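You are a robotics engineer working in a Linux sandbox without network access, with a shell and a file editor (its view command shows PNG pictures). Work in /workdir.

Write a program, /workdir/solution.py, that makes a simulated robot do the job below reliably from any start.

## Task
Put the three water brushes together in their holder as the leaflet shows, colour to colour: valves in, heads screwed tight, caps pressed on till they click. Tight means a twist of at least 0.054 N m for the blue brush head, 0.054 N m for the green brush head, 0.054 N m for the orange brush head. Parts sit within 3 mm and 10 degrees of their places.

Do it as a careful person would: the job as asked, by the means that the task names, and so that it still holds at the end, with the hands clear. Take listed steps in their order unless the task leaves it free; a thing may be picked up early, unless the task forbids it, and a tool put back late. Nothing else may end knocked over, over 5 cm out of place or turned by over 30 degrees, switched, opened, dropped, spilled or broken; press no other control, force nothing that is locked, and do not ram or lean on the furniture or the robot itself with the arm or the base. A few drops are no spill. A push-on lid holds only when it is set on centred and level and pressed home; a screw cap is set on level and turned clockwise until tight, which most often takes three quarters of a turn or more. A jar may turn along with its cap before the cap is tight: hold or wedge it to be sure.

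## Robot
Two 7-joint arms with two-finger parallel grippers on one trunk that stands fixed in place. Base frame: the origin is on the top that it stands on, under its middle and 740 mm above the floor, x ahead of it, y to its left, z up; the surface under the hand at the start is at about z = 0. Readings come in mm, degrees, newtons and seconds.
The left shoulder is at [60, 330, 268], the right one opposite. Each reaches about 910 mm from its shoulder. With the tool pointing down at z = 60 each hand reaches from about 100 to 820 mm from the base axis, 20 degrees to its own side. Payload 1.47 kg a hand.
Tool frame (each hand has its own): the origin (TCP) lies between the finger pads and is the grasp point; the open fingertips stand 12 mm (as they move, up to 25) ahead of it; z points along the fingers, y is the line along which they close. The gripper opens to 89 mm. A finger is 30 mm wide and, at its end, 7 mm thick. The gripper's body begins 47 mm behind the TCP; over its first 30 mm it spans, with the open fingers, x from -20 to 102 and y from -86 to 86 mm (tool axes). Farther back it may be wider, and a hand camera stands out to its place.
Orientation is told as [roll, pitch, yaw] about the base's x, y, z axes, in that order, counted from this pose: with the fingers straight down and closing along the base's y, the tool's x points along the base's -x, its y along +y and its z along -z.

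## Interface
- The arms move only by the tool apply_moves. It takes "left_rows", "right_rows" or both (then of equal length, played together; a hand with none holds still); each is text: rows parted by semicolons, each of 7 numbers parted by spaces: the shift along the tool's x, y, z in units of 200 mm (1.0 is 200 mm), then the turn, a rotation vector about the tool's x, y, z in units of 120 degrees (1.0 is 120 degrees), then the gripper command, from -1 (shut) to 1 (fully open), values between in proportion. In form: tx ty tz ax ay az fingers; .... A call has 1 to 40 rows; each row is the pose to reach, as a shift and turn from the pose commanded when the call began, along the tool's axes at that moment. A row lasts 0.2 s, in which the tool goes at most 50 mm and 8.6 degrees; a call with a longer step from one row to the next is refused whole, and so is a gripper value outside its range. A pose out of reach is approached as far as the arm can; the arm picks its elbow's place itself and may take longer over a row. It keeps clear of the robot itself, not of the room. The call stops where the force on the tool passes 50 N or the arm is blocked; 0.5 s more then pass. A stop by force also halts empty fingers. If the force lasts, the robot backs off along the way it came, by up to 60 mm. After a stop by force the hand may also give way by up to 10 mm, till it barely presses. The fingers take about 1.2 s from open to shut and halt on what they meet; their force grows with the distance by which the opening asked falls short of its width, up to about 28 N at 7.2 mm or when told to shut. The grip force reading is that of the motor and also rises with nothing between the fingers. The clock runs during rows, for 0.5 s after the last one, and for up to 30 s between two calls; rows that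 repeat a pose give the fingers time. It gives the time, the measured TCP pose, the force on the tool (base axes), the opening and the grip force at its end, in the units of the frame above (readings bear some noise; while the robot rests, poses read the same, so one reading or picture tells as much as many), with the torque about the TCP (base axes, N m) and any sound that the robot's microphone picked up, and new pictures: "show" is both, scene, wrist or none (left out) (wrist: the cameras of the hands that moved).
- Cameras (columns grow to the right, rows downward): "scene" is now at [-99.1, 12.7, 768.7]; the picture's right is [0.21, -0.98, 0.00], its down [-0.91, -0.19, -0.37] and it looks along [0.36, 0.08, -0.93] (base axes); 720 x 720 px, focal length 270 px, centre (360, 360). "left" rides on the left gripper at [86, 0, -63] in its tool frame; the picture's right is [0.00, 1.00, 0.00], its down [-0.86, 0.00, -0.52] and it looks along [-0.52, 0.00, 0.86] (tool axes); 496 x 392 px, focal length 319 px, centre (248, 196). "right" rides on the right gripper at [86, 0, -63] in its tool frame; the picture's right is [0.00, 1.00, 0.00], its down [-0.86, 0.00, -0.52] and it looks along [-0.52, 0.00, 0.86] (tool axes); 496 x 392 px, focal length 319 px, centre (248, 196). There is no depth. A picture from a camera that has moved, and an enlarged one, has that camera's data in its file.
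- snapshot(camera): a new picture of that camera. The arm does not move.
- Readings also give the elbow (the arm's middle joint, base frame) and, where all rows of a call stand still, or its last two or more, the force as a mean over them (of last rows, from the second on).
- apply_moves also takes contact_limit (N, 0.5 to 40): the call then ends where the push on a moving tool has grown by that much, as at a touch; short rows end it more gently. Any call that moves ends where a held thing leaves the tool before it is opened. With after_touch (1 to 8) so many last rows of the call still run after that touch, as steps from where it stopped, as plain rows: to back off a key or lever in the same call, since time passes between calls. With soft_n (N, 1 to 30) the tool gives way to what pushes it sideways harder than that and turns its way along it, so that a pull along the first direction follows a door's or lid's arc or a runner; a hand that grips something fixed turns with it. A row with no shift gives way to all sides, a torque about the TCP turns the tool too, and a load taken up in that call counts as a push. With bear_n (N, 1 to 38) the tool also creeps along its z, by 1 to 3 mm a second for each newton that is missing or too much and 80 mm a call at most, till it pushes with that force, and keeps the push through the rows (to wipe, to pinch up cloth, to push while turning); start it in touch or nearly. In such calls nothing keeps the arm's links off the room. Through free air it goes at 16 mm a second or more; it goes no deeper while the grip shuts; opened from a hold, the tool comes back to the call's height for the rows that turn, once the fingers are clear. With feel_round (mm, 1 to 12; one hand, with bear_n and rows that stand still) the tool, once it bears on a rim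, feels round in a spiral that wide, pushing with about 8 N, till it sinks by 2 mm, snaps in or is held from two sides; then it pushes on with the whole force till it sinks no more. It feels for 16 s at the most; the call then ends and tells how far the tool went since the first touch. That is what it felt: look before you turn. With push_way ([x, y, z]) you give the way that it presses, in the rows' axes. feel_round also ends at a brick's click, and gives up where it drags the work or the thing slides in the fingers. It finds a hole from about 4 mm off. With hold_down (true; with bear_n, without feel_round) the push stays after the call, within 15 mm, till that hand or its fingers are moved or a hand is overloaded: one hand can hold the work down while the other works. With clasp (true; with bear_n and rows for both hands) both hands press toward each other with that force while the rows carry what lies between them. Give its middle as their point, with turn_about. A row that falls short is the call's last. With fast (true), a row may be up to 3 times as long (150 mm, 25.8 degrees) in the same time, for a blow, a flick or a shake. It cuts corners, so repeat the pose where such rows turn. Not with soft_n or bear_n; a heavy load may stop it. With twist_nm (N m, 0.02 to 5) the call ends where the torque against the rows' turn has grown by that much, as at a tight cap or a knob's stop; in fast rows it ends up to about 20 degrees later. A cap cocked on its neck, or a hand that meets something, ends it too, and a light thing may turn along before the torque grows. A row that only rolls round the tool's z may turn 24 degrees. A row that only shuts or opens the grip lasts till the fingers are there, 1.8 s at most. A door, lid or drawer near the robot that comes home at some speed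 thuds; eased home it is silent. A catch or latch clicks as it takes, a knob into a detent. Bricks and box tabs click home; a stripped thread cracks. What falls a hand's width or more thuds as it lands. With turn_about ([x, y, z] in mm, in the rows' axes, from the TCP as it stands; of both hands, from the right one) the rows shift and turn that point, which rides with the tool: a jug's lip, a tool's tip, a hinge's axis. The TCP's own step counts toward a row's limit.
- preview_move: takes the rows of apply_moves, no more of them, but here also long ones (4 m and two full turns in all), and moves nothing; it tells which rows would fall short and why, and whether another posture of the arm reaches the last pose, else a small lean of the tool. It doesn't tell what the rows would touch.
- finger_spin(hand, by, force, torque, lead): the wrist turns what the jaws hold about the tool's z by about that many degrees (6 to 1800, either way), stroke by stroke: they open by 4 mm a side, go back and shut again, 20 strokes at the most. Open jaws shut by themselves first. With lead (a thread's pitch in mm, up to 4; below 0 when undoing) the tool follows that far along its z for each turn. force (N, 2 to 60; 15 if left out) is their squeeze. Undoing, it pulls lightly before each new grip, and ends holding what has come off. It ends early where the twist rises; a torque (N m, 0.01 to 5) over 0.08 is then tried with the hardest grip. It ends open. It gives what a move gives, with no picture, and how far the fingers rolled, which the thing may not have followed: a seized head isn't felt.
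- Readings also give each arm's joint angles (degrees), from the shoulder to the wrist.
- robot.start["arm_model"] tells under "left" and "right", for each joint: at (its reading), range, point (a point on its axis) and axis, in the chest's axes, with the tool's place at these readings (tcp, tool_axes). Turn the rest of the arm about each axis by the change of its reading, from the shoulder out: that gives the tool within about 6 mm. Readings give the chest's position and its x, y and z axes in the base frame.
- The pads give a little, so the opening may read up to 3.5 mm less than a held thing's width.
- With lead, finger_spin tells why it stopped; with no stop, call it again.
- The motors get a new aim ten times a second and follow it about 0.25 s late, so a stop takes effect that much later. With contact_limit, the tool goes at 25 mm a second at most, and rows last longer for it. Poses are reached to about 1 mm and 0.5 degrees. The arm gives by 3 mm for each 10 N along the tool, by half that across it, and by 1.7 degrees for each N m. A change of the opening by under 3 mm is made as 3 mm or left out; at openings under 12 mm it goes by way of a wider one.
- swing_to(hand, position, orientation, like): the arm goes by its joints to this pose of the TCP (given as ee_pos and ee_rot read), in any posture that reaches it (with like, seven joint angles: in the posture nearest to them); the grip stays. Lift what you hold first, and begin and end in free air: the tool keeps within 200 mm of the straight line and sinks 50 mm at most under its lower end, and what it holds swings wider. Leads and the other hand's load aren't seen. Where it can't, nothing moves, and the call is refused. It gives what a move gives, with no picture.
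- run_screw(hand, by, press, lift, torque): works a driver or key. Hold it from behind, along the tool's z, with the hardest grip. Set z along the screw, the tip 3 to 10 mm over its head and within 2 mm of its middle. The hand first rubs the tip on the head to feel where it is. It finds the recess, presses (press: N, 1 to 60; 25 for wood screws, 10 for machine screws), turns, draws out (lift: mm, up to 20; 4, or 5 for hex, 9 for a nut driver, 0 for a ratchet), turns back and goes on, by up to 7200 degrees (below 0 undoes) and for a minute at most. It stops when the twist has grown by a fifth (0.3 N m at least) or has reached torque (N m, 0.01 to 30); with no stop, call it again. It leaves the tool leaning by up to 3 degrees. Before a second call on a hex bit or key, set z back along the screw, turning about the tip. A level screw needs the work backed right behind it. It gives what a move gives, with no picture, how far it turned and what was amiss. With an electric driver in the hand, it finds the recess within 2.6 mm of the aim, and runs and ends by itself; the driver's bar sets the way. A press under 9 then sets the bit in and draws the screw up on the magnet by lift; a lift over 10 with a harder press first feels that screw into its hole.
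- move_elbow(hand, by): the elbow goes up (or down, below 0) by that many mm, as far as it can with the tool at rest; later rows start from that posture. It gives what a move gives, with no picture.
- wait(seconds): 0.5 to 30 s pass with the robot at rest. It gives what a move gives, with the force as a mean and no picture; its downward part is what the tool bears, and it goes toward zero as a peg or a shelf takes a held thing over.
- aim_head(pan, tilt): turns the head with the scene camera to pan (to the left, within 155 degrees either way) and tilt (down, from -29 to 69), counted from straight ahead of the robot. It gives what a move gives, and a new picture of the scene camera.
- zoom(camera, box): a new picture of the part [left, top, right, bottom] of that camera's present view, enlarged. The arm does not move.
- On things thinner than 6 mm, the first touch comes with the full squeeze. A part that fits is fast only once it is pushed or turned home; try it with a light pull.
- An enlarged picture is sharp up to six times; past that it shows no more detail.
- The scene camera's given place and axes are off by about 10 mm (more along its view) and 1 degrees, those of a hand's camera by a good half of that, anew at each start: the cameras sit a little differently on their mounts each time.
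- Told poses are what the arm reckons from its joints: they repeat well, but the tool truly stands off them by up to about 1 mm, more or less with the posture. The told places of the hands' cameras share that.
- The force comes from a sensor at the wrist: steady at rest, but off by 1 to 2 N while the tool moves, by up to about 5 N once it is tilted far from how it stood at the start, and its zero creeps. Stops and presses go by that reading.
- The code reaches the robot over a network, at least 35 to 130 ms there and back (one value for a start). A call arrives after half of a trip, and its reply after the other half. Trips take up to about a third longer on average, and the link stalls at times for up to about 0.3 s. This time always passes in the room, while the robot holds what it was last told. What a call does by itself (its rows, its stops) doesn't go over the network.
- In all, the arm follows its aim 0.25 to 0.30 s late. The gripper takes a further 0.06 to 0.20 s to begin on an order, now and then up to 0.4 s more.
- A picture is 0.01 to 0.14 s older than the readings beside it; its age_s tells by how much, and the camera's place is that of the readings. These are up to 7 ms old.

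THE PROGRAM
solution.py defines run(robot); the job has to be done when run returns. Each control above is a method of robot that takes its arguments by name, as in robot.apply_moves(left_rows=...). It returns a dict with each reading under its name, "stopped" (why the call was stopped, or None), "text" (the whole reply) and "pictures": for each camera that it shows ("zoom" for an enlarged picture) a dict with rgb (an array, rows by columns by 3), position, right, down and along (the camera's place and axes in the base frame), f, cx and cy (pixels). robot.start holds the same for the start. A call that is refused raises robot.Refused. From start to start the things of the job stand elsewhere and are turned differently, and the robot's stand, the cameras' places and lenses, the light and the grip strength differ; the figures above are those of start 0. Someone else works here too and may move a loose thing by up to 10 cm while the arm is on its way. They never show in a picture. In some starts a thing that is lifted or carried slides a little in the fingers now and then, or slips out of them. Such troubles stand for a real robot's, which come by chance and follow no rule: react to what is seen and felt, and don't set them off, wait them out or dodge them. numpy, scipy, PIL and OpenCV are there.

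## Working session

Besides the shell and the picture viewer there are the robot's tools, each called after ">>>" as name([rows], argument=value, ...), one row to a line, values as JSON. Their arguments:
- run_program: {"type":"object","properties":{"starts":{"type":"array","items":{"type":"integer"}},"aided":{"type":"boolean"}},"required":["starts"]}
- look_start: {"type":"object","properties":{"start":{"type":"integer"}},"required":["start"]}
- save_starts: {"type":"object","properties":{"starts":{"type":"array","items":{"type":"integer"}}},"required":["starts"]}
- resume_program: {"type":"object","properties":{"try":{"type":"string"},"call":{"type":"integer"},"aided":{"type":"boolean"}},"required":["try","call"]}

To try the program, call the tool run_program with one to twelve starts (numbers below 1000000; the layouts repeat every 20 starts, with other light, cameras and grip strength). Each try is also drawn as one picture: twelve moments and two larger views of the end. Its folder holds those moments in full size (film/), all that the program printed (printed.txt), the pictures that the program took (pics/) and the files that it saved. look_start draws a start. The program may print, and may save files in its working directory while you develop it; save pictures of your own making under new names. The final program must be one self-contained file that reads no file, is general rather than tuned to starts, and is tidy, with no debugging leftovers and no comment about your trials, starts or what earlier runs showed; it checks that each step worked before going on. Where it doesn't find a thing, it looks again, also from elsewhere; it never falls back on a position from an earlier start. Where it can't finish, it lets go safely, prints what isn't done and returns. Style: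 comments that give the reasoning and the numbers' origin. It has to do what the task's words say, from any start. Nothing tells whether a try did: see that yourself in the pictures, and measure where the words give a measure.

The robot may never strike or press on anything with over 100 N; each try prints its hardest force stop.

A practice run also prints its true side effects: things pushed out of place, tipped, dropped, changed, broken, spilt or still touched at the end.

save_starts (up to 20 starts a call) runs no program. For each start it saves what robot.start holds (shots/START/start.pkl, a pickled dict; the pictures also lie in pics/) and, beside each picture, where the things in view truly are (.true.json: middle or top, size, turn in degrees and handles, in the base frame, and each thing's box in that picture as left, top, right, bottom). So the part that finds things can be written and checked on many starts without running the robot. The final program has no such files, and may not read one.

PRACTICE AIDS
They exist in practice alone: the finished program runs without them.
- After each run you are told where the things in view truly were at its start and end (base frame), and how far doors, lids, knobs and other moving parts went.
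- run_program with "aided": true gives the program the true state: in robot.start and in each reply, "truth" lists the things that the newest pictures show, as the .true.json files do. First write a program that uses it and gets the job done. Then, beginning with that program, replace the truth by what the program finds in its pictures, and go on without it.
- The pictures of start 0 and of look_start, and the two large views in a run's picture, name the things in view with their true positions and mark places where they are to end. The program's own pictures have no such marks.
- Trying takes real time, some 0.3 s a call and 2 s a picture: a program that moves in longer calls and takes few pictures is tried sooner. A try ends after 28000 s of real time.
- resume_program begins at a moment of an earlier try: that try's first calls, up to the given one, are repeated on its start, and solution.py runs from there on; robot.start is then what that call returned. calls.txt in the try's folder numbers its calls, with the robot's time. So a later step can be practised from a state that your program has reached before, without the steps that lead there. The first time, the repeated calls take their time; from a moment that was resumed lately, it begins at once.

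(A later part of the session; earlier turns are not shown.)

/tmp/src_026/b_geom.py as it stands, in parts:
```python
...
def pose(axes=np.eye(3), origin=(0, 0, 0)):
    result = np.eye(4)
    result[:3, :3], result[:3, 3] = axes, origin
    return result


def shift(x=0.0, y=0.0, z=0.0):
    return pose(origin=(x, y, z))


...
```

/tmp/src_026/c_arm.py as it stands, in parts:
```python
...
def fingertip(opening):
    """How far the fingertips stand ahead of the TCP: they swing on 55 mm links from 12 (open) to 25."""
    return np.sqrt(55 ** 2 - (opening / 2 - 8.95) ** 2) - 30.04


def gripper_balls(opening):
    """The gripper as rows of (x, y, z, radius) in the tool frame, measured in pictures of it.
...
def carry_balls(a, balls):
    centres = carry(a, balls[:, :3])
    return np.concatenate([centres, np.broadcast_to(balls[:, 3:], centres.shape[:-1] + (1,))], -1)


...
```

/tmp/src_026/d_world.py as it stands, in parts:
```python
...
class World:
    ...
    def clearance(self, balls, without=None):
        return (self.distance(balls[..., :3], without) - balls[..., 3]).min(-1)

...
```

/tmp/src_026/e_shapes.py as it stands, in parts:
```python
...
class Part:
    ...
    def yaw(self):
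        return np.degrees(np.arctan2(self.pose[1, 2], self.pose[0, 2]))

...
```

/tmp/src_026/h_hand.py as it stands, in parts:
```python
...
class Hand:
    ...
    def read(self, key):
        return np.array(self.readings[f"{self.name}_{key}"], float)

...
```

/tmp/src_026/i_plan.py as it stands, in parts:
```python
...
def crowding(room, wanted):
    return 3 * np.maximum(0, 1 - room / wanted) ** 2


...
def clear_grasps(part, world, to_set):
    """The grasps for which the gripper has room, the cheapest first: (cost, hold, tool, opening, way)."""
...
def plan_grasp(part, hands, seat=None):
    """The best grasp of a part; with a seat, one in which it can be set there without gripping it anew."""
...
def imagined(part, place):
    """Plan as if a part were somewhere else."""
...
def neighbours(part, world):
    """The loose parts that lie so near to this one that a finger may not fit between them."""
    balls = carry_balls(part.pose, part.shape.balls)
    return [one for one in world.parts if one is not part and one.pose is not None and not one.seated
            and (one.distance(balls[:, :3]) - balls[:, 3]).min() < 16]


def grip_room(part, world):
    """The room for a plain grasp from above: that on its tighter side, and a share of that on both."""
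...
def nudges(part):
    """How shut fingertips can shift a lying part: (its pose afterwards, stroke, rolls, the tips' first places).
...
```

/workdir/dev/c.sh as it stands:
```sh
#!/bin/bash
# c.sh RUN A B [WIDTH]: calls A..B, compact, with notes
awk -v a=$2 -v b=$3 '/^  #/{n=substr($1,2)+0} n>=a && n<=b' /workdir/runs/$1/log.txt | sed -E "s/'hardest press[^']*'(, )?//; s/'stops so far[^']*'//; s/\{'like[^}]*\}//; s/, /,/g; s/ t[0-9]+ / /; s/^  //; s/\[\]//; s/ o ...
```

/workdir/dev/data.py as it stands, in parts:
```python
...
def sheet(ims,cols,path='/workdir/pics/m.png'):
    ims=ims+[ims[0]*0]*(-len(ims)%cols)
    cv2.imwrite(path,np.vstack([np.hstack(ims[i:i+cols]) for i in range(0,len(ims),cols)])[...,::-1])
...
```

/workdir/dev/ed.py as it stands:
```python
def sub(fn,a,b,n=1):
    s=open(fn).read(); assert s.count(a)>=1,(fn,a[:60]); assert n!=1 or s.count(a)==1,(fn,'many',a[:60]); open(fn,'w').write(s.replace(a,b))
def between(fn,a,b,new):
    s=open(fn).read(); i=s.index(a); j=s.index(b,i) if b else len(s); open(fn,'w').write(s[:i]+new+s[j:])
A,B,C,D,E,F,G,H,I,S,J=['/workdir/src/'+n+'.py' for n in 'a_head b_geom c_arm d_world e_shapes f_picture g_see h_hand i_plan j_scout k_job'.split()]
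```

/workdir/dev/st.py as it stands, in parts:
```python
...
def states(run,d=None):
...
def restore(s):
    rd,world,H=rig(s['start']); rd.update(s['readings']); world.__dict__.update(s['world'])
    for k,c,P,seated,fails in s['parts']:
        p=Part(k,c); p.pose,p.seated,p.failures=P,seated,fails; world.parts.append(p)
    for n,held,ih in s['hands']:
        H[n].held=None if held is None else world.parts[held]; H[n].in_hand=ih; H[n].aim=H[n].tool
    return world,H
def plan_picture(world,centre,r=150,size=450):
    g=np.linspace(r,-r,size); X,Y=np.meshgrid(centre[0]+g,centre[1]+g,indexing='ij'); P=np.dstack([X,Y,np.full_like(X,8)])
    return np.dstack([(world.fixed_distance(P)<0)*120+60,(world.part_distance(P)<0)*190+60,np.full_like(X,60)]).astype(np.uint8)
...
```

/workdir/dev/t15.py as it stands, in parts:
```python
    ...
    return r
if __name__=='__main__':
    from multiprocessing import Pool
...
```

>>> run_program(starts=[36,40,43,44,45,46,50,52], aided=true)

```text
start 36: the program ran to its end; ended at 1723 s after 949 calls; force stops 0; side effects: none; picture: runs/026_start36/film.png
truly, at the start (base frame, mm): blue brush barrel middle [262.0, 394.0, 8.0], turned -98.0 degrees; flow valve middle [339.0, 274.0, 9.0], turned 82.0 degrees; flow valve middle [359.0, 87.0, 9.0], turned 0.0 degrees; orange brush barrel middle [243.0, 348.0, 8.0], turned -86.0 degrees; flow valve middle [293.0, -132.0, 9.0], turned -19.0 degrees; blue brush head middle [207.0, 147.0, 8.0], turned -175.0 degrees; blue brush cap middle [234.0, 297.0, 10.0], turned 158.0 degrees; green brush head middle [206.0, 202.0, 8.0], turned 138.0 degrees; green brush cap middle [205.0, -62.0, 24.0], turned 100.0 degrees; orange brush head middle [143.0, -139.0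, 8.0], turned -136.0 degrees; orange brush cap middle [293.0, 303.0, 10.0], turned -159.0 degrees; water brush leaflet middle [506.0, 209.0, 133.0], turned -86.0 degrees; peg board middle [181.0, -34.0, 11.0], turned -91.0 degrees
truly, at the end (base frame, mm): blue brush barrel middle [265.0, 248.0, 56.0], turned 180.0 degrees; flow valve middle [266.0, 248.0, 104.0], turned -48.0 degrees; green brush barrel middle [265.0, 190.0, 56.0], turned 180.0 degrees; flow valve middle [265.0, 190.0, 104.0], turned 70.0 degrees; orange brush barrel middle [265.0, 132.0, 56.0], turned 0.0 degrees; blue brush head middle [265.0, 248.0, 120.0], turned -31.0 degrees; blue brush cap middle [265.0, 248.0, 133.0], turned -50.0 degrees; green brush head middle [265.0, 190.0, 120.0], turned 109.0 degrees; green brush cap middle [265.0, 190.0, 133.0], turned -48.0 degrees; orange brush head middle [265.0, 132.0, 120.0], turned 154.0 degrees; orange brush cap middle [265.0, 132.0, 133.0], turned -148.0 degrees
All three brushes are put together.
cpu 326 MB 375

start 40: the program ran to its end; ended at 2250 s after 1189 calls; force stops 0; side effects: none; picture: runs/026_start40/film.png
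truly, at the start (base frame, mm): blue brush barrel middle [120.0, 201.0, 8.0], turned -74.0 degrees; green brush barrel middle [263.0, 361.0, 8.0], turned -78.0 degrees; flow valve middle [326.0, 46.0, 9.0], turned -53.0 degrees; orange brush barrel middle [311.0, 247.0, 8.0], turned -76.0 degrees; blue brush head middle [143.0, -76.0, 8.0], turned -44.0 degrees; blue brush cap middle [212.0, 137.0, 10.0], turned 35.0 degrees; green brush head middle [187.0, -188.0, 22.0], turned -111.0 degrees; green brush cap middle [167.0, 3.0, 10.0], turned -167.0 degrees; orange brush head middle [382.0, -213.0, 8.0], turned -158.0 degrees; orange brush cap middle [161.0, 123.0, 10.0], turned -146.0 degrees; water brush leaflet middle [498.0, 149.0, 133.0], turned -83.0 degrees; peg board middle [245.0, -122.0, 11.0], turned -91.0 degrees
truly, at the end (base frame, mm): blue brush barrel middle [265.0, 148.0, 56.0], turned 179.0 degrees; green brush barrel middle [265.0, 90.0, 56.0], turned 180.0 degrees; flow valve middle [265.0, 32.0, 104.0], turned -24.0 degrees; orange brush barrel middle [265.0, 32.0, 56.0], turned 180.0 degrees; flow valve middle [266.0, 89.0, 104.0], turned -163.0 degrees; blue brush head middle [265.0, 148.0, 120.0], turned -48.0 degrees; blue brush cap middle [265.0, 148.0, 133.0], turned -42.0 degrees; green brush head middle [265.0, 90.0, 120.0], turned 24.0 degrees; green brush cap middle [266.0, 90.0, 133.0], turned -168.0 degrees; orange brush head middle [265.0, 32.0, 120.0], turned -115.0 degrees; orange brush cap middle [265.0, 32.0, 133.0], turned -150.0 degrees
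Setback: the valve of the blue brush has slipped out of the fingers
All three brushes are put together.
cpu 495 MB 373

start 43: the program ran to its end; ended at 1472 s after 881 calls; force stops 0; side effects: none; picture: runs/026_start43/film.png
truly, at the start (base frame, mm): blue brush barrel middle [247.0, 353.0, 8.0], turned -105.0 degrees; flow valve middle [125.0, -71.0, 9.0], turned 113.0 degrees; green brush barrel middle [446.0, 338.0, 8.0], turned -101.0 degrees; flow valve middle [441.0, -99.0, 9.0], turned 78.0 degrees; orange brush barrel middle [285.0, 279.0, 8.0], turned -119.0 degrees; flow valve middle [177.0, 71.0, 9.0], turned -27.0 degrees; blue brush head middle [217.0, -36.0, 8.0], turned 18.0 degrees; blue brush cap middle [265.0, -194.0, 10.0], turned 47.0 degrees; green brush head middle [198.0, 4.0, 8.0], turned -60.0 degrees; green brush cap middle [410.0, 68.0, 10.0], turned 15.0 degrees; orange brush head middle [449.0, 20.0, 8.0], turned -177.0 degrees; orange brush cap middle [294.0, 235.0, 10.0], turned 35.0 degrees; water brush leaflet middle [610.0, 67.0, 133.0], turned -84.0 degrees; peg board middle [335.0, -87.0, 11.0], turned -89.0 degrees; palette disc middle [385.0, -378.0, 18.0], turned -90.0 degrees
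truly, at the end (base frame, mm): blue brush barrel middle [365.0, 198.0, 56.0], turned -180.0 degrees; flow valve middle [364.0, 198.0, 104.0], turned 122.0 degrees; green brush barrel middle [365.0, 140.0, 56.0], turned 179.0 degrees; orange brush barrel middle [365.0, 82.0, 56.0], turned -91.0 degrees; flow valve middle [365.0, 140.0, 104.0], turned 13.0 degrees; blue brush head middle [365.0, 198.0, 120.0], turned -32.0 degrees; blue brush cap middle [365.0, 198.0, 133.0], turned -12.0 degrees; green brush head middle [365.0, 140.0, 120.0], turned 109.0 degrees; green brush cap middle [365.0, 140.0, 133.0], turned -28.0 degrees; orange brush head middle [365.0, 82.0, 120.0], turned 129.0 degrees; orange brush cap middle [365.0, 82.0, 133.0], turned -89.0 degrees
All three brushes are put together.
cpu 237 MB 374

start 44: the program ran to its end; ended at 1850 s after 991 calls; force stops 0; side effects: none; picture: runs/026_start44/film.png
truly, at the start (base frame, mm): blue brush barrel middle [254.0, 288.0, 8.0], turned -96.0 degrees; flow valve middle [375.0, 169.0, 9.0], turned 107.0 degrees; green brush barrel middle [267.0, 372.0, 8.0], turned -127.0 degrees; flow valve middle [192.0, 206.0, 9.0], turned 65.0 degrees; orange brush barrel middle [294.0, 224.0, 8.0], turned -118.0 degrees; flow valve middle [472.0, -113.0, 9.0], turned -147.0 degrees; blue brush head middle [445.0, -192.0, 8.0], turned -106.0 degrees; blue brush cap middle [175.0, 109.0, 10.0], turned 161.0 degrees; green brush head middle [165.0, 7.0, 8.0], turned 68.0 degrees; green brush cap middle [165.0, -194.0, 10.0], turned -89.0 degrees; orange brush head middle [403.0, 14.0, 8.0], turned 13.0 degrees; orange brush cap middle [215.0, 27.0, 10.0], turned -179.0 degrees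; peg board middle [295.0, -125.0, 11.0], turned -90.0 degrees; water brush leaflet middle [572.0, 166.0, 133.0], turned -94.0 degrees
truly, at the end (base frame, mm): blue brush barrel middle [315.0, 148.0, 56.0], turned 180.0 degrees; green brush barrel middle [315.0, 90.0, 56.0], turned -90.0 degrees; orange brush barrel middle [315.0, 32.0, 56.0], turned -1.0 degrees; blue brush head middle [315.0, 148.0, 120.0], turned -33.0 degrees; blue brush cap middle [315.0, 148.0, 133.0], turned -108.0 degrees; green brush head middle [315.0, 90.0, 120.0], turned -41.0 degrees; green brush cap middle [315.0, 90.0, 133.0], turned -28.0 degrees; orange brush head middle [315.0, 32.0, 120.0], turned -138.0 degrees; orange brush cap middle [315.0, 32.0, 133.0], turned -129.0 degrees
Setback: the orange cap has slipped out of the fingers
All three brushes are put together.
cpu 358 MB 374

start 45: the program ran to its end; ended at 1643 s after 923 calls; force stops 0; side effects: none; picture: runs/026_start45/film.png
truly, at the start (base frame, mm): blue brush barrel middle [358.0, 343.0, 8.0], turned -93.0 degrees; flow valve middle [230.0, 343.0, 9.0], turned -148.0 degrees; green brush barrel middle [443.0, 432.0, 8.0], turned -75.0 degrees; flow valve middle [329.0, 100.0, 9.0], turned 161.0 degrees; orange brush barrel middle [358.0, 298.0, 8.0], turned -88.0 degrees; flow valve middle [132.0, -87.0, 9.0], turned 6.0 degrees; blue brush head middle [208.0, -54.0, 8.0], turned -154.0 degrees; blue brush cap middle [299.0, 213.0, 10.0], turned 92.0 degrees; green brush head middle [380.0, -52.0, 22.0], turned -51.0 degrees; green brush cap middle [469.0, -182.0, 10.0], turned 4.0 degrees; orange brush head middle [442.0, -171.0, 8.0], turned 161.0 degrees; orange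 brush cap middle [226.0, 67.0, 10.0], turned -166.0 degrees; water brush leaflet middle [604.0, 30.0, 133.0], turned -91.0 degrees; peg board middle [345.0, -114.0, 11.0], turned -89.0 degrees; palette disc middle [385.0, -378.0, 18.0], turned -90.0 degrees
truly, at the end (base frame, mm): blue brush barrel middle [365.0, 198.0, 56.0], turned 179.0 degrees; flow valve middle [365.0, 82.0, 104.0], turned -163.0 degrees; green brush barrel middle [365.0, 140.0, 56.0], turned 178.0 degrees; flow valve middle [365.0, 199.0, 104.0], turned -66.0 degrees; orange brush barrel middle [365.0, 82.0, 56.0], turned -1.0 degrees; blue brush head middle [365.0, 198.0, 120.0], turned -55.0 degrees; blue brush cap middle [365.0, 198.0, 133.0], turned 111.0 degrees; green brush head middle [365.0, 140.0, 120.0], turned -9.0 degrees; green brush cap middle [365.0, 140.0, 133.0], turned -62.0 degrees; orange brush head middle [365.0, 82.0, 120.0], turned -159.0 degrees; orange brush cap middle [365.0, 82.0, 133.0], turned -169.0 degrees
All three brushes are put together.
cpu 320 MB 375

start 46: the program ran to its end; ended at 1910 s after 1035 calls; force stops 0; side effects: none; picture: runs/026_start46/film.png
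truly, at the start (base frame, mm): blue brush barrel middle [294.0, 346.0, 8.0], turned -76.0 degrees; flow valve middle [208.0, 316.0, 9.0], turned 102.0 degrees; green brush barrel middle [301.0, 421.0, 8.0], turned -65.0 degrees; flow valve middle [386.0, 160.0, 9.0], turned -71.0 degrees; orange brush barrel middle [333.0, 296.0, 8.0], turned -90.0 degrees; flow valve middle [188.0, -70.0, 9.0], turned 43.0 degrees; blue brush head middle [375.0, -220.0, 8.0], turned 159.0 degrees; blue brush cap middle [191.0, -139.0, 10.0], turned 35.0 degrees; green brush head middle [176.0, 215.0, 8.0], turned -137.0 degrees; green brush cap middle [332.0, 24.0, 10.0], turned -67.0 degrees; orange brush head middle [383.0, -80.0, 8.0], turned -8.0 degrees; orange brush cap middle [422.0, 85.0, 10.0], turned 44.0 degrees; water brush leaflet middle [576.0, 195.0, 133.0], turned -86.0 degrees; peg board middle [295.0, -75.0, 11.0], turned -90.0 degrees; palette disc middle [335.0, -378.0, 18.0], turned -90.0 degrees
truly, at the end (base frame, mm): blue brush barrel middle [315.0, 198.0, 56.0], turned -180.0 degrees; flow valve middle [315.0, 82.0, 104.0], turned 80.0 degrees; green brush barrel middle [315.0, 140.0, 56.0], turned 179.0 degrees; flow valve middle [315.0, 140.0, 104.0], turned -38.0 degrees; orange brush barrel middle [315.0, 82.0, 56.0], turned -1.0 degrees; blue brush head middle [315.0, 198.0, 120.0], turned -29.0 degrees; blue brush cap middle [315.0, 198.0, 133.0], turned -27.0 degrees; green brush head middle [315.0, 140.0, 120.0], turned -51.0 degrees; green brush cap middle [315.0, 140.0, 133.0], turned 112.0 degrees; orange brush head middle [315.0, 82.0, 120.0], turned 123.0 degrees; orange brush cap middle [315.0, 82.0, 133.0], turned -128.0 degrees
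All three brushes are put together.
cpu 400 MB 374

start 50: the program ran to its end; ended at 2411 s after 1292 calls; force stops 0; side effects: none; picture: runs/026_start50/film.png
truly, at the start (base frame, mm): blue brush barrel middle [343.0, 350.0, 8.0], turned -106.0 degrees; flow valve middle [230.0, 252.0, 9.0], turned 160.0 degrees; green brush barrel middle [393.0, 414.0, 8.0], turned -65.0 degrees; flow valve middle [360.0, -208.0, 9.0], turned 119.0 degrees; orange brush barrel middle [271.0, 184.0, 8.0], turned -65.0 degrees; flow valve middle [429.0, 154.0, 9.0], turned -163.0 degrees; blue brush head middle [309.0, 106.0, 8.0], turned -105.0 degrees; blue brush cap middle [267.0, 49.0, 10.0], turned -114.0 degrees; green brush head middle [245.0, -25.0, 8.0], turned 160.0 degrees; green brush cap middle [231.0, -98.0, 10.0], turned -48.0 degrees; orange brush head middle [369.0, 18.0, 8.0], turned -125.0 degrees; orange brush cap middle [437.0, 60.0, 10.0], turned 145.0 degrees; water brush leaflet middle [608.0, 180.0, 133.0], turned -81.0 degrees; peg board middle [345.0, -75.0, 11.0], turned -90.0 degrees; palette disc middle [385.0, -378.0, 18.0], turned -90.0 degrees
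truly, at the end (base frame, mm): blue brush barrel middle [365.0, 198.0, 56.0], turned 180.0 degrees; flow valve middle [366.0, 140.0, 104.0], turned -144.0 degrees; green brush barrel middle [365.0, 140.0, 56.0], turned -180.0 degrees; flow valve middle [365.0, 83.0, 104.0], turned 50.0 degrees; orange brush barrel middle [365.0, 82.0, 56.0], turned -90.0 degrees; flow valve middle [366.0, 198.0, 104.0], turned -142.0 degrees; blue brush head middle [365.0, 198.0, 120.0], turned -30.0 degrees; blue brush cap middle [365.0, 198.0, 133.0], turned 112.0 degrees; green brush head middle [365.0, 140.0, 120.0], turned -10.0 degrees; green brush cap middle [365.0, 140.0, 133.0], turned -12.0 degrees; orange brush head middle [365.0, 82.0, 120.0], turned -22.0 degrees; orange brush cap middle [365.0, 82.0, 133.0], turned -168.0 degrees
Setback: the fingers cannot get at the orange head
Setback: not to be seen: orange head
All three brushes are put together.
cpu 546 MB 477

start 52: the program ran to its end; ended at 2092 s after 1174 calls; force stops 0; side effects: none; picture: runs/026_start52/film.png
truly, at the start (base frame, mm): blue brush barrel middle [309.0, 395.0, 8.0], turned -100.0 degrees; flow valve middle [381.0, 246.0, 9.0], turned 10.0 degrees; green brush barrel middle [319.0, 481.0, 8.0], turned -56.0 degrees; flow valve middle [315.0, -175.0, 9.0], turned 90.0 degrees; orange brush barrel middle [202.0, 353.0, 8.0], turned -89.0 degrees; flow valve middle [366.0, 189.0, 9.0], turned 45.0 degrees; blue brush head middle [133.0, -124.0, 8.0], turned -146.0 degrees; blue brush cap middle [419.0, -21.0, 10.0], turned -88.0 degrees; green brush head middle [296.0, 291.0, 9.0], turned 81.0 degrees; green brush cap middle [391.0, 101.0, 10.0], turned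 -28.0 degrees; orange brush head middle [445.0, 145.0, 8.0], turned -175.0 degrees; orange brush cap middle [101.0, -59.0, 10.0], turned 113.0 degrees; water brush leaflet middle [577.0, 232.0, 133.0], turned -90.0 degrees; peg board middle [227.0, -49.0, 11.0], turned -108.0 degrees; palette disc middle [335.0, -328.0, 18.0], turned -90.0 degrees
truly, at the end (base frame, mm): blue brush barrel middle [315.0, 248.0, 56.0], turned 180.0 degrees; flow valve middle [316.0, 190.0, 104.0], turned -93.0 degrees; green brush barrel middle [315.0, 190.0, 56.0], turned -180.0 degrees; orange brush barrel middle [315.0, 132.0, 56.0], turned 0.0 degrees; flow valve middle [315.0, 249.0, 104.0], turned 52.0 degrees; blue brush head middle [315.0, 248.0, 120.0], turned -43.0 degrees; blue brush cap middle [315.0, 248.0, 133.0], turned -47.0 degrees; green brush head middle [315.0, 190.0, 120.0], turned -53.0 degrees; green brush cap middle [315.0, 190.0, 133.0], turned -29.0 degrees; orange brush head middle [315.0, 132.0, 120.0], turned -114.0 degrees; orange brush cap middle [315.0, 132.0, 133.0], turned 160.0 degrees
Setback: the green barrel is not seen well in the fingers
Setback: the fingers did not shut on the valve of the orange brush as they should
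All three brushes are put together.
cpu 394 MB 374
```

```bash
cd /workdir; dev/s.sh '026_*'; head -8 /tmp/mon.txt; grep -h "hardest" runs/026_*/printed.txt | head
```

```text
== 026_start36
[117 aside green head] [143 aside blue head] +ob +gb +bb +vo +vg +vb +oh +gh +bh +oc +gc +bc [949 All threees are put together.] [949 cpu 326 MB 375]
== 026_start40
[125 aside orange barrel] [159 aside green barrel] [185 aside blue head] [212 aside blue cap] [260 NOWAY l[55, 19]set_in] [260 NOWAY l[55, 21]set_in] +ob +gb +bb +vo +vg [472 thud] [472 !the valve blue has slipped out fingers] [513 aside valve blue] [579 aside valve blue] +vb +oh +gh +bh +oc +gc +bc [1189 All threees are put together.] [1189 cpu 495 MB 373]
== 026_start43
+ob +gb +bb +vo +vg +vb +oh +gh +bh +oc +gc +bc [881 All threees are put together.] [881 cpu 237 MB 374]
== 026_start44
+ob +gb +bb +vo +vg +vb +oh +gh +bh [716 thud] [716 !the orange cap has slipped out fingers] [757 aside orange cap] +oc +gc +bc [991 All threees are put together.] [991 cpu 358 MB 374]
== 026_start45
[94 nudge green cap] [133 aside orange head] [181 NOWAY r[113, 31]set_in] +ob +gb +bb +vo +vg +vb +oh +gh +bh +oc +gc +bc [923 All threees are put together.] [923 cpu 320 MB 375]
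== 026_start46
[97 nudge orange head] [129 aside orange head] [155 aside green head] [167 nudge green cap] [205 aside green cap] +ob +gb +bb +vo +vg +vb +oh [618 aside green head] +gh +bh +oc +gc +bc [1035 All threees are put together.] [1035 cpu 400 MB 374]
== 026_start50
[98 nudge orange head] [118 nudge orange head] [166 !the fingers cannot get at the orange head] [190 !the fingers cannot get at the orange head] [277 !not to be seen: orange head] [289 aside blue head] +ob +gb +bb +vo +vg +vb [683 !not to be seen: orange head] +oh +gh +bh [1116 NOWAY r[114, 31]set_in] +oc +gc +bc [1292 All threees are put together.] [1292 cpu 546 MB 477]
   repeated: {'nudge orange head': 4, '!the fingers cannot get at the orange he': 3}
== 026_start52
[115 aside green barrel] [148 aside green head] +ob [256 !the green barrel is not seen well in the fingers] [257 aside green barrel] +gb +bb [388 !the fingers did not shut on the valve orange as they should] [424 aside valve orange] [480 aside valve orange] +vo +vg +vb +oh +gh +bh +oc +gc +bc [1174 All threees are put together.] [1174 cpu 394 MB 374]
Mem:            3984         387        3269          13         571        3597
  RSS CMD
14440 /process_api --firecracker-init --addr 0.0.0.0:2024 --max-ws-buffer-size 3
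Mem:            3984         990        2619          13         618        2994
  RSS CMD
```

```bash
cd /workdir && awk '/^  #/{n=substr($1,2)+0} !/^  #/ {print n": "$0}' runs/026_start50/log.txt | grep -E 'orange head|nudge|Setback' | cut -c1-170; python dev/t30.py 026_start50 90 800 "orange" 1000 | cut -c1-300; cat dev/t30.py
```

```text
83: * inspect orange head support=0.89
98: * nudge orange head stroke=[2.91, 23.82, -0.0] rolls=True
104: * look orange head support=[0.87] moved=[-0.36, 0.74, -0.21] turned=[1.4, 0.48, 0.0]
118: * inspect orange head support=0.86
118: * nudge orange head stroke=[-0.23, 24.0, -0.0] rolls=True
128: * look orange head support=[0.85] moved=[-0.24, 0.38, -0.36] turned=[0.99, 0.47, 0.0]
142: * inspect orange head support=0.85
142: * nudge orange head stroke=[-0.23, 12.0, -0.0] rolls=True
152: * look orange head support=[0.82] moved=[-0.52, 0.56, -0.12] turned=[0.64, 0.19, 0.0]
166: * inspect orange head support=0.86
166: Setback: the fingers cannot get at the orange head
190: * inspect orange head support=0.91
190: Setback: the fingers cannot get at the orange head
212: * inspect orange head support=0.39
217: * inspect orange head support=0.42
222: * inspect orange head support=0.45
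226: * inspect orange head support=0.31
230: * inspect orange head support=0.3
258: * inspect orange head support=0.32
263: * inspect orange head support=0.42
267: * inspect orange head support=0.34
272: * inspect orange head support=0.29
277: * inspect orange head support=0.29
277: Setback: not to be seen: orange head
600: * inspect orange head support=0.31
604: * inspect orange head support=0.9
604: Setback: the fingers cannot get at the orange head
627: * inspect orange head support=0.35
636: * inspect orange head support=0.46
643: * inspect orange head support=0.38
647: * inspect orange head support=0.39
652: * inspect orange head support=0.47
674: * inspect orange head support=0.37
678: * inspect orange head support=0.38
683: * inspect orange head support=0.29
683: Setback: not to be seen: orange head
707: * inspect orange head support=0.38
712: * inspect orange head support=0.36
716: * inspect orange head support=0.33
741: * inspect orange head support=0.27
750: * inspect orange head support=0.34
756: * inspect orange head support=0.52
756: * nudge orange head stroke=[-48.9, 3.1, 0.0] rolls=False
764: * look orange head support=[0.86] moved=[0.73, -0.11, -4.62] turned=[3.28, -2.4, 0.0]
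778: * inspect orange head support=0.85
786: * look orange head support=[0.91] moved=[0.47, -0.48, -0.38] turned=[-0.36, -0.68, 0.0]
805: * stack orange head by=right support=0.69 moved=[-0.28, -0.33, 0.83] turned=[1.2, -0.2, -3.34]
810: * stack orange head by=right support=0.68 moved=[-0.07, 0.04, 0.05] turned=[-0.01, 0.01, -0.18]
811: * stack orange head by=left support=0.67 moved=[-0.56, -1.7, -1.25] turned=[-0.87, -0.42, -0.48]
811: * in hand orange head n=2 support=0.55 moved=[-0.02, 0.02, 0.12] turned=[0.12, -0.38, 0.01]
813: * stack orange head by=right support=0.6 moved=[-0.0, 0.2, -0.19] turned=[0.0, 0.01, -0.18]
814: * stack orange head by=left support=0.66 moved=[-0.44, -1.6, -1.13] turned=[-0.76, -0.59, -5.22]
814: * in hand orange head n=2 support=0.57 moved=[-0.18, 0.0, 0.23] turned=[0.05, 0.06, 0.01]
816: * peck orange head offset=[0.0, 0.0] height=4.91 heard=
830: * seated orange head height=4.69 support=0.81 off=[0.17, -0.22] tilt=0.51
880: * seated orange head height=-0.13 support=0.76 off=[-0.32, -0.15] tilt=0.28
880: Done: orange head
90 zoom  | 
import sys,pickle,numpy as np
run,a,b=sys.argv[1],int(sys.argv[2]),int(sys.argv[3]); pat=sys.argv[4].split(','); st=int(sys.argv[5]) if len(sys.argv)>5 else 1
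f=open(f'runs/{run}/calls.pkl','rb'); n=-1
while True:
    try: c=pickle.load(f)
    except Exception: break
    n+=1
    if n<a or (n-a)%st: continue
    if n>b: break
    if isinstance(c[2],dict):
        ts=[t for t in (c[2].get('truth') or []) if any(p in t['name'] for p in pat) and t['centre'][2]>40]
        print(n,c[0][:4],' '.join('%s(%d,%d,%d)t%d'%(t['name'].split()[-1][0],*t['centre'],t['tilt']) for t in ts),end=' | ')
```

```bash
cd /workdir && export OMP_NUM_THREADS=1 && cat > dev/t40.py <<'E'
exec(open('/workdir/dev/st.py').read())
ims=[]
for s in states('026_start50'):
    if s['what']!='drag': continue
    world,H=restore(s); part=world.parts[s['kw']['part']]; hands=list(H.values())
    print(s['call'],part,part.middle,part.yaw.round(),'grip_room',grip_room(part,world).round(2),[str(p) for p in neighbours(part,world)])
    ims.append(plan_picture(world,(365,20),r=110,size=330))
    if s['call'] in (98,166,756):
      load=gripper_balls(0); now=grip_room(part,world)
      balls = carry_balls(part.pose, part.shape.balls) + (0, 0, 4, 0)
      for after, stroke, rolls, tips in nudges(part):
        path = np.linspace(balls, carry_balls(after, part.shape.balls) + (0, 0, 4, 0), 9)
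        with imagined(part, after):
            gain = grip_room(part, world) - now - 0.02 * np.linalg.norm(stroke); n=len(clear_grasps(part,world,False))
        rooms=[world.clearance(carry_balls(np.array([shift(*stroke * share) @ tip @ shift(z=-fingertip(0)) for share in np.linspace(0, 1, 6)]), load), part).min() for tip in tips]
        print('   ',stroke.round(),rolls,'gain %.1f'%gain,'grasps',n,'path %.1f vs %.1f'%(world.clearance(path, part).min(),world.clearance(balls, part)),'room %.1f'%max(rooms,default=-99))
sheet(ims,4)
E
python dev/t40.py
```

```text
98 orange head [368.68  18.1    8.19] 173.0 grip_room -4.57 []
    [ 4. 36. -0.] True gain -1.8 grasps 0 path 0.7 vs 0.7 room -3.9
    [ 3. 24. -0.] True gain 3.0 grasps 0 path 0.7 vs 0.7 room 7.0
    [ 1. 12. -0.] True gain 1.9 grasps 0 path 0.7 vs 0.7 room 7.4
    [ -1. -12.   0.] True gain 0.0 grasps 0 path -5.4 vs 0.7 room 7.4
    [ -3. -24.   0.] True gain -1.2 grasps 0 path -8.7 vs 0.7 room 4.4
    [ -4. -36.   0.] True gain -3.8 grasps 0 path -9.5 vs 0.7 room 0.5
    [-19.   2.   0.] False gain -1.4 grasps 0 path 0.7 vs 0.7 room 10.1
    [-34.   4.   0.] False gain -0.7 grasps 0 path 0.7 vs 0.7 room 10.0
    [-49.   6.   0.] False gain 0.7 grasps 0 path 0.7 vs 0.7 room 10.1
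    [-68.   8.   0.] False gain 5.1 grasps 0 path -0.8 vs 0.7 room 10.1
118 orange head [368.52  16.53   8.19] -179.0 grip_room -4.67 []
142 orange head [368.28  16.47   8.19] -179.0 grip_room -4.67 []
166 orange head [367.83  22.61   8.19] -179.0 grip_room -1.38 []
    [-1. 36. -0.] True gain -9.1 grasps 0 path 0.2 vs 3.9 room -10.9
    [-0. 24. -0.] True gain -5.6 grasps 0 path 1.8 vs 3.9 room 1.0
    [-0. 12. -0.] True gain -1.1 grasps 0 path 3.0 vs 3.9 room 7.4
    [  0. -12.   0.] True gain -3.5 grasps 0 path 1.9 vs 3.9 room 7.4
    [  0. -24.   0.] True gain -3.6 grasps 0 path -4.3 vs 3.9 room 7.0
    [  1. -36.   0.] True gain -4.2 grasps 0 path -8.2 vs 3.9 room -0.2
    [-19.  -0.   0.] False gain -0.9 grasps 0 path 3.9 vs 3.9 room 8.2
    [-34.  -1.   0.] False gain -1.6 grasps 0 path 3.9 vs 3.9 room 8.2
    [-49.  -1.   0.] False gain -1.5 grasps 0 path 3.9 vs 3.9 room 8.2
    [-69.  -1.   0.] False gain -0.7 grasps 0 path 3.9 vs 3.9 room 8.0
190 orange head [367.83  22.76   8.19] -179.0 grip_room -1.05 []
604 orange head [367.45  22.63   8.19] -179.0 grip_room -1.39 []
756 orange head [363.59  24.26   8.19] 176.0 grip_room -1.33 []
    [ 2. 36. -0.] True gain -11.0 grasps 0 path -0.8 vs 3.9 room -11.2
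    [ 2. 24. -0.] True gain -7.1 grasps 0 path 1.1 vs 3.9 room 0.8
    [ 1. 12. -0.] True gain -1.9 grasps 0 path 2.3 vs 3.9 room 7.6
    [ -1. -12.   0.] True gain -4.7 grasps 0 path 2.0 vs 3.9 room 7.6
    [ -2. -24.   0.] True gain -3.5 grasps 0 path -4.1 vs 3.9 room 7.5
    [ -2. -36.   0.] True gain -4.3 grasps 0 path -7.8 vs 3.9 room 4.0
    [-19.   1.   0.] False gain -0.2 grasps 0 path 3.9 vs 3.9 room 7.6
    [-34.   2.   0.] False gain 1.2 grasps 0 path 3.9 vs 3.9 room 4.4
    [-49.   3.   0.] False gain 2.1 grasps 10 path 3.9 vs 3.9 room 4.4
    [-69.   4.   0.] False gain 5.8 grasps 10 path -2.2 vs 3.9 room 4.4
```

View /workdir/pics/m.png

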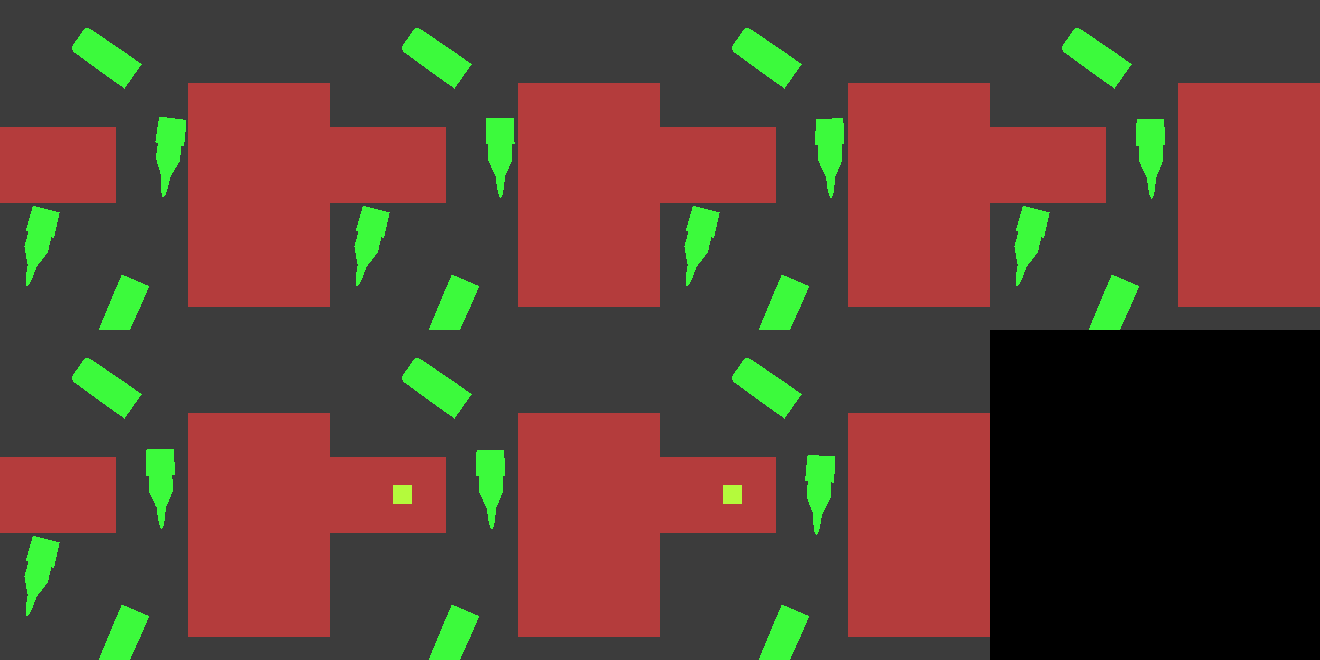

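```bash
cd /workdir && dev/c.sh 026_start50 104 112 200 | cut -c1-175; dev/c.sh 026_start50 129 134 200| cut -c1-175; dev/c.sh 026_start50 153 158 200| cut -c1-175; python - <<'E'
import pickle
f=open('/workdir/runs/026_start50/calls.pkl','rb')
for n in range(160):
    c=pickle.load(f)
    if 104<=n<=112 or 129<=n<=135 or 153<=n<=159:
        print(n,[(t['centre'],t['yaw'],t['tilt']) for t in c[2].get('truth') or [] if t['name']=='orange brush head'],end=' ')
E
```

```text
#104 apply_ l [386.4,8.7,100.4] [-0.2,0.2,82.8] F [0.0,0.1,0.6] Tz -0.03 w 88.8 q [50,8,-6,130,1,42,-54] 
* look orange head support=[0.87] moved=[-0.36,0.74,-0.21] turned=[1.4,0.48,0.0]
#105 apply_ l [386.6,9.0,99.9] [-0.1,0.2,82.8] F [0.0,0.2,0.4] Tz -0.02 w 0.0 q [50,8,-6,130,1,42,-54] 
#106 apply_ l [386.6,9.2,54.4] [-0.1,0.2,82.8] F [0.0,0.0,0.5] Tz -0.01 w 0.0 q [49,14,-5,131,2,34,-54] 
#107 apply_ l [388.1,8.6,44.7] [-0.4,0.2,82.9] F [0.7,0.2,2.0] Tz -0.02 w 0.0 q [49,16,-5,131,2,32,-54] {'contact_limit': 4} row 13 (left hand): the force on the tool changed 
#108 apply_ l [388.1,8.6,44.6] [-0.1,0.2,82.9] F [1.6,0.4,3.6] Tz -0.02 w 0.0 q [49,16,-5,131,2,33,-55] 
#109 apply_ l [390.3,32.3,44.8] [-0.1,0.3,82.9] F [1.4,0.3,4.0] Tz -0.01 w 0.0 q [47,14,-5,134,3,32,-57] {'contact_limit': 8} 
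#110 apply_ l [390.2,32.5,99.6] [-0.1,0.3,82.9] F [0.3,-0.1,0.2] Tz 0.0 w 0.0 q [47,6,-5,133,1,41,-56] 
#111 swing_ l [442.1,189.7,305.8] [1.1,0.8,131.3] F [0.1,0.2,0.3] Tz -0.01 w 0.0 q [22,-14,-2,119,1,75,-29] 
#112 swing_ l [309.9,340.5,480.0] [0.1,0.1,-179.7] F [0.1,0.7,0.6] Tz -0.02 w 0.0 q [-2,-35,0,105,0,110,-2] 
#129 apply_ l [387.7,9.4,100.0] [0.0,0.0,90.6] F [0.2,0.1,0.3] Tz -0.01 w 0.0 q [38,9,6,130,-1,42,-44] 
#130 apply_ l [387.7,9.5,54.7] [0.1,0.0,90.6] F [0.0,0.0,0.3] Tz -0.01 w 0.0 q [38,14,6,131,-3,35,-43] 
#131 apply_ l [388.7,9.4,44.6] [-0.3,0.1,90.6] F [0.7,-0.2,1.7] Tz -0.01 w 0.0 q [38,16,6,131,-3,33,-43] {'contact_limit': 4} row 13 (left hand): the force on the tool changed
#132 apply_ l [389.0,9.4,44.3] [-0.4,0.1,90.7] F [1.6,0.1,3.4] Tz -0.02 w 0.0 q [38,16,6,131,-3,33,-43] 
#133 apply_ l [388.0,32.9,44.5] [-0.1,0.2,90.6] F [1.7,-0.1,4.0] Tz 0.0 w 0.0 q [36,13,6,135,-2,32,-46] {'contact_limit': 8} 
#134 apply_ l [387.6,33.0,99.2] [-0.1,0.2,90.6] F [0.1,0.1,0.2] Tz -0.02 w 0.0 q [35,6,7,133,-1,41,-46] 
#153 apply_ l [387.0,13.9,100.2] [0.0,-0.3,91.3] F [-0.2,0.2,0.3] Tz -0.01 w 0.0 q [37,8,8,130,-2,42,-43] 
#154 apply_ l [387.2,13.8,54.7] [0.0,-0.3,91.2] F [0.1,0.0,0.4] Tz -0.01 w 0.0 q [37,14,7,131,-3,35,-42] 
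#155 apply_ l [388.2,14.1,44.2] [-0.3,-0.2,91.3] F [0.9,0.2,2.0] Tz -0.01 w 0.0 q [37,16,7,132,-4,33,-42] {'contact_limit': 4} row 13 (left hand): the force on the tool change
#156 apply_ l [388.3,14.0,44.0] [-0.4,-0.1,91.4] F [1.7,0.6,3.8] Tz -0.02 w 0.0 q [37,16,7,132,-4,33,-42] 
#157 apply_ l [387.9,25.8,43.8] [-0.1,-0.1,91.3] F [0.4,1.1,4.6] Tz -0.01 w 0.0 q [36,14,7,134,-4,32,-43] {'contact_limit': 8} 
#158 apply_ l [388.0,26.2,99.5] [0.0,0.0,91.3] F [-0.3,0.1,0.4] Tz -0.02 w 0.0 q [35,7,8,132,-2,41,-45] 
104 [([369.0, 18.0, 8.0], -125.0, 99)] 105 [([369.0, 18.0, 8.0], -125.0, 99)] 106 [([369.0, 18.0, 8.0], -125.0, 99)] 107 [([372.0, 18.0, 9.0], -109.0, 94)] 108 [([372.0, 18.0, 9.0], -109.0, 95)] 109 [([372.0, 29.0, 11.0], 84.0, 87)] 110 [([369.0, 17.0, 8.0], -115.0, 99)] 111 [([369.0, 17.0, 8.0], -115.0, 99)] 112 [([369.0, 17.0, 8.0], -115.0, 99)] 129 [([369.0, 17.0, 8.0], -115.0, 99)] 130 [([369.0, 17.0, 8.0], -115.0, 99)] 131 [([372.0, 17.0, 9.0], -102.0, 94)] 132 [([372.0, 17.0, 9.0], -99.0, 93)] 133 [([371.0, 27.0, 11.0], 91.0, 88)] 134 [([369.0, 17.0, 8.0], -115.0, 99)] 135 [([369.0, 17.0, 8.0], -115.0, 99)] 153 [([369.0, 17.0, 8.0], -115.0, 99)] 154 [([369.0, 17.0, 8.0], -115.0, 99)] 155 [([370.0, 17.0, 9.0], -95.0, 92)] 156 [([370.0, 17.0, 10.0], -92.0, 91)] 157 [([369.0, 23.0, 10.0], 91.0, 90)] 158 [([368.0, 23.0, 8.0], 117.0, 99)] 159 [([368.0, 23.0, 8.0], 117.0, 99)] 
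```

```bash
cd /workdir && cat dev/t23.py; grep -n "nudge" runs/02[3-6]*/log.txt | cut -c1-120
```

```text
import sys; __name__='lib'
exec(open('/workdir/dev/t15.py').read()); exec(open('/workdir/dev/st.py').read().split('\n',1)[1])
ims=[]
for n,i in eval(sys.argv[1]):
    world,hands=setup(n); part=world.parts[i]; c=part.middle; map_table(world,loadw(n)[2]); row=[plan_picture(world,c,80,200)]; print(n,part,round(grip_room(part,world),1))
    for step in range(4):
        t=time.time(); g=plan_grasp(part,hands)
        if g is not None: print('   grasp',g.hand.name,round(g.cost,1),f'{time.time()-t:.0f}s'); break
        try: p=plan_nudge(part,hands)
        except Setback as e: print('   ',e); break
        p.part.pose=p.after; print('   nudge',p.part,p.hand.name,'roll' if p.rolls else 'push',p.stroke.round(),'tip z',round(p.tool[2,3]-25,1),'room',round(grip_room(part,world),1),f'{time.time()-t:.0f}s')
        im=plan_picture(world,c,80,200)
        for T in (p.tool,shift(*p.stroke)@p.tool):
            pts=carry(T,[(15.5,7,0),(15.5,-7,0),(-15.5,-7,0),(-15.5,7,0)])[:,:2]; cv2.polylines(im,[np.round((80-(pts-c[:2]))[:,::-1]*200/160).astype(np.int32)],True,(255,255,255))
        row.append(im)
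    ims+=(row+[row[0]*0]*4)[:4]
sheet(ims,8)
runs/025_start35/log.txt:166:* nudge green cap stroke=[-11.59, 3.11, -0.0] rolls=True
runs/026_start45/log.txt:107:* nudge green cap stroke=[-3.76, 48.86, -0.0] rolls=False
runs/026_start46/log.txt:110:* nudge orange head stroke=[35.59, -5.43, 0.0] rolls=True
runs/026_start46/log.txt:189:* nudge green cap stroke=[45.07, 19.22, 0.0] rolls=False
runs/026_start50/log.txt:111:* nudge orange head stroke=[2.91, 23.82, -0.0] rolls=True
runs/026_start50/log.txt:134:* nudge orange head stroke=[-0.23, 24.0, -0.0] rolls=True
runs/026_start50/log.txt:161:* nudge orange head stroke=[-0.23, 12.0, -0.0] rolls=True
runs/026_start50/log.txt:879:* nudge orange head stroke=[-48.9, 3.1, 0.0] rolls=False
```

```bash
cd /workdir && export OMP_NUM_THREADS=1 && cat > /tmp/e.py <<'E'
exec(open('/workdir/dev/ed.py').read())
between(I,'def plan_nudge(','    for _, part, tool, stroke, rolls, after in sorted(','''def open_nudges(part, world):
    """The nudges in which the part itself runs into nothing."""
    for after, stroke, rolls, tips in nudges(part):
        # Pushed, it gets over the holder's flat tabs, which its balls clear when lifted; rolled, it comes back.
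        first, last = (carry_balls(shift(z=0 if rolls else 4) @ one, part.shape.balls) for one in (part.pose, after))
        if world.clearance(np.linspace(first, last, 9), part).min() > min(world.clearance(first, part), 0.5) - 0.5:
            yield after, stroke, rolls, tips


def prospect(wanted, part, after, world, steps):
    """The room to grip the wanted part once a part is nudged to this pose, or less a toll after further nudges."""
    with imagined(part, after):
        further = [one[0] for one in open_nudges(part, world)] if steps else []
        return max([grip_room(wanted, world)] + [prospect(wanted, part, one, world, steps - 1) - 3 for one in further])


def plan_nudge(wanted, hands):
    """The nudge, of this part or of a neighbour, that leads to the most room to grip it; or None."""
    world, load, options = hands[0].world, gripper_balls(0), []
    now, chance = grip_room(wanted, world), np.random.default_rng(wanted.failures)
    for part in (one for one in [wanted] + neighbours(wanted, world) if abs(one.pose[2, 2]) < 0.4):
        for after, stroke, rolls, tips in list(open_nudges(part, world)):
            # In a narrow gap the first nudge may gain nothing by itself. After failures, anything is worth a try.
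            gain = prospect(wanted, part, after, world, 1) - now - 0.02 * np.linalg.norm(stroke)
            gain += chance.uniform(0, 2 * wanted.failures)
            for k, tip in enumerate(tips if gain > 0.3 else []):
                tool = tip @ shift(z=-fingertip(0))
                tools = np.array([shift(*stroke * share) @ tool for share in np.linspace(0, 1, 6)])
                room = world.clearance(carry_balls(tools, load), part).min()
                if room > 1.2:
                    options.append((crowding(room, 4) + k / len(tips) - gain, part, tool, stroke, rolls, after))
''')
E
python /tmp/e.py; cat > dev/t40.py <<'E'
exec(open('/workdir/dev/st.py').read())
import time,sys
def play(world,hands,part,noise=0,rng=None):
    out=[]; t=time.time()
    for step in range(7):
        g=None
        for one in [part]+neighbours(part,world):
            g=plan_grasp(one,hands)
            if g is not None: break
        if g is not None:
            if one is part: return True,' '.join(out)+f' grasp {g.cost:.1f} {time.time()-t:.0f}s'
            out.append(f'aside({one})'); one.pose=None; continue
        p=plan_nudge(part,hands)
        if p is None: out.append('NONE'); part.failures+=1; continue
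        p.part.pose=p.after; out.append(('' if p.part is part else str(p.part)+':')+('roll' if p.rolls else 'push')+str(p.stroke[:2].round().astype(int).tolist()).replace(' ',''))
    return False,' '.join(out)+f' {time.time()-t:.0f}s'
if __name__=='__main__':
  for run in sys.argv[1:]:
    for s in states(run):
        if s['what']!='drag': continue
        world,H=restore(s); part=world.parts[s['kw']['part']]; part.failures=0
        print(run,s['call'],part,play(world,list(H.values()),part),flush=True)
E
python dev/t40.py 026_start50 026_start46 026_start45 025_start35
```

```text
026_start50 98 orange head (True, 'roll[3,24] push[-68,-9] aside(blue cap) roll[-5,36] grasp 0.3 10s')
026_start50 118 orange head (True, 'push[-69,-1] aside(blue cap) push[-49,0] aside(green head) push[-34,0] grasp 0.2 14s')
026_start50 142 orange head (True, 'push[-69,-1] aside(blue cap) push[-34,-1] aside(green head) push[-49,-1] grasp 0.2 14s')
026_start50 166 orange head (True, 'push[-69,-1] aside(blue cap) push[-34,-1] aside(green head) push[-49,-1] grasp 0.2 15s')
026_start50 190 orange head (True, 'push[-69,-1] aside(blue cap) push[-34,-1] aside(green head) push[-49,-1] grasp 0.2 14s')
026_start50 604 orange head (True, 'push[-69,-1] aside(blue cap) push[-34,-1] aside(green head) push[-49,-1] grasp 0.2 14s')
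026_start50 756 orange head (True, 'push[-49,3] grasp 4.5 2s')
026_start46 97 orange head (True, 'roll[36,-5] grasp 0.1 4s')
026_start46 167 green cap (True, 'push[45,19] grasp 0.9 7s')
026_start45 94 orange head (True, 'push[-6,49] aside(green cap) roll[36,4] grasp 0.2 16s')
025_start35 147 green cap (True, 'roll[-12,3] grasp 2.0 8s')
```

```bash
cd /workdir && export OMP_NUM_THREADS=1 && cat > /tmp/t.py <<'E'
__name__='x'
exec(open('/workdir/dev/t40.py').read())
s=[s for s in states('026_start50') if s['what']=='drag' and s['call']==166][0]
world,H=restore(s); part=world.parts[s['kw']['part']]; part.failures=0; hands=list(H.values())
p=plan_nudge(part,hands); part.pose=p.after
for one in neighbours(part,world): one.pose=None
now=grip_room(part,world); print(part.middle,now); load=gripper_balls(0)
op=[tuple(n[1].round()) for n in open_nudges(part,world)]
for after,stroke,rolls,tips in nudges(part):
    rooms=[world.clearance(carry_balls(np.array([shift(*stroke * share) @ tip @ shift(z=-fingertip(0)) for share in np.linspace(0, 1, 6)]), load), part).min() for tip in tips]
    print(stroke.round(),tuple(stroke.round()) in op,'%.1f %.1f'%(prospect(part,part,after,world,0),prospect(part,part,after,world,1)),'room %.1f'%max(rooms,default=-99))
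E
python /tmp/t.py
```

```text
[302.84  21.34   8.19] 0.8167610206375757
[-1. 36. -0.] True 15.2 15.5 room 5.2
[-0. 24. -0.] True 9.5 15.0 room 7.4
[-0. 12. -0.] True 4.2 14.6 room 9.9
[  0. -12.   0.] True -3.3 6.9 room 8.0
[  0. -24.   0.] False -2.9 9.8 room 7.4
[  1. -36.   0.] False -5.2 12.8 room 7.4
[-19.  -0.   0.] True 0.9 14.3 room 11.8
[-34.  -1.   0.] True 0.7 15.8 room 11.6
[-49.  -1.   0.] True 0.3 15.8 room 11.3
[-69.  -1.   0.] True 8.3 15.8 room 11.0
```

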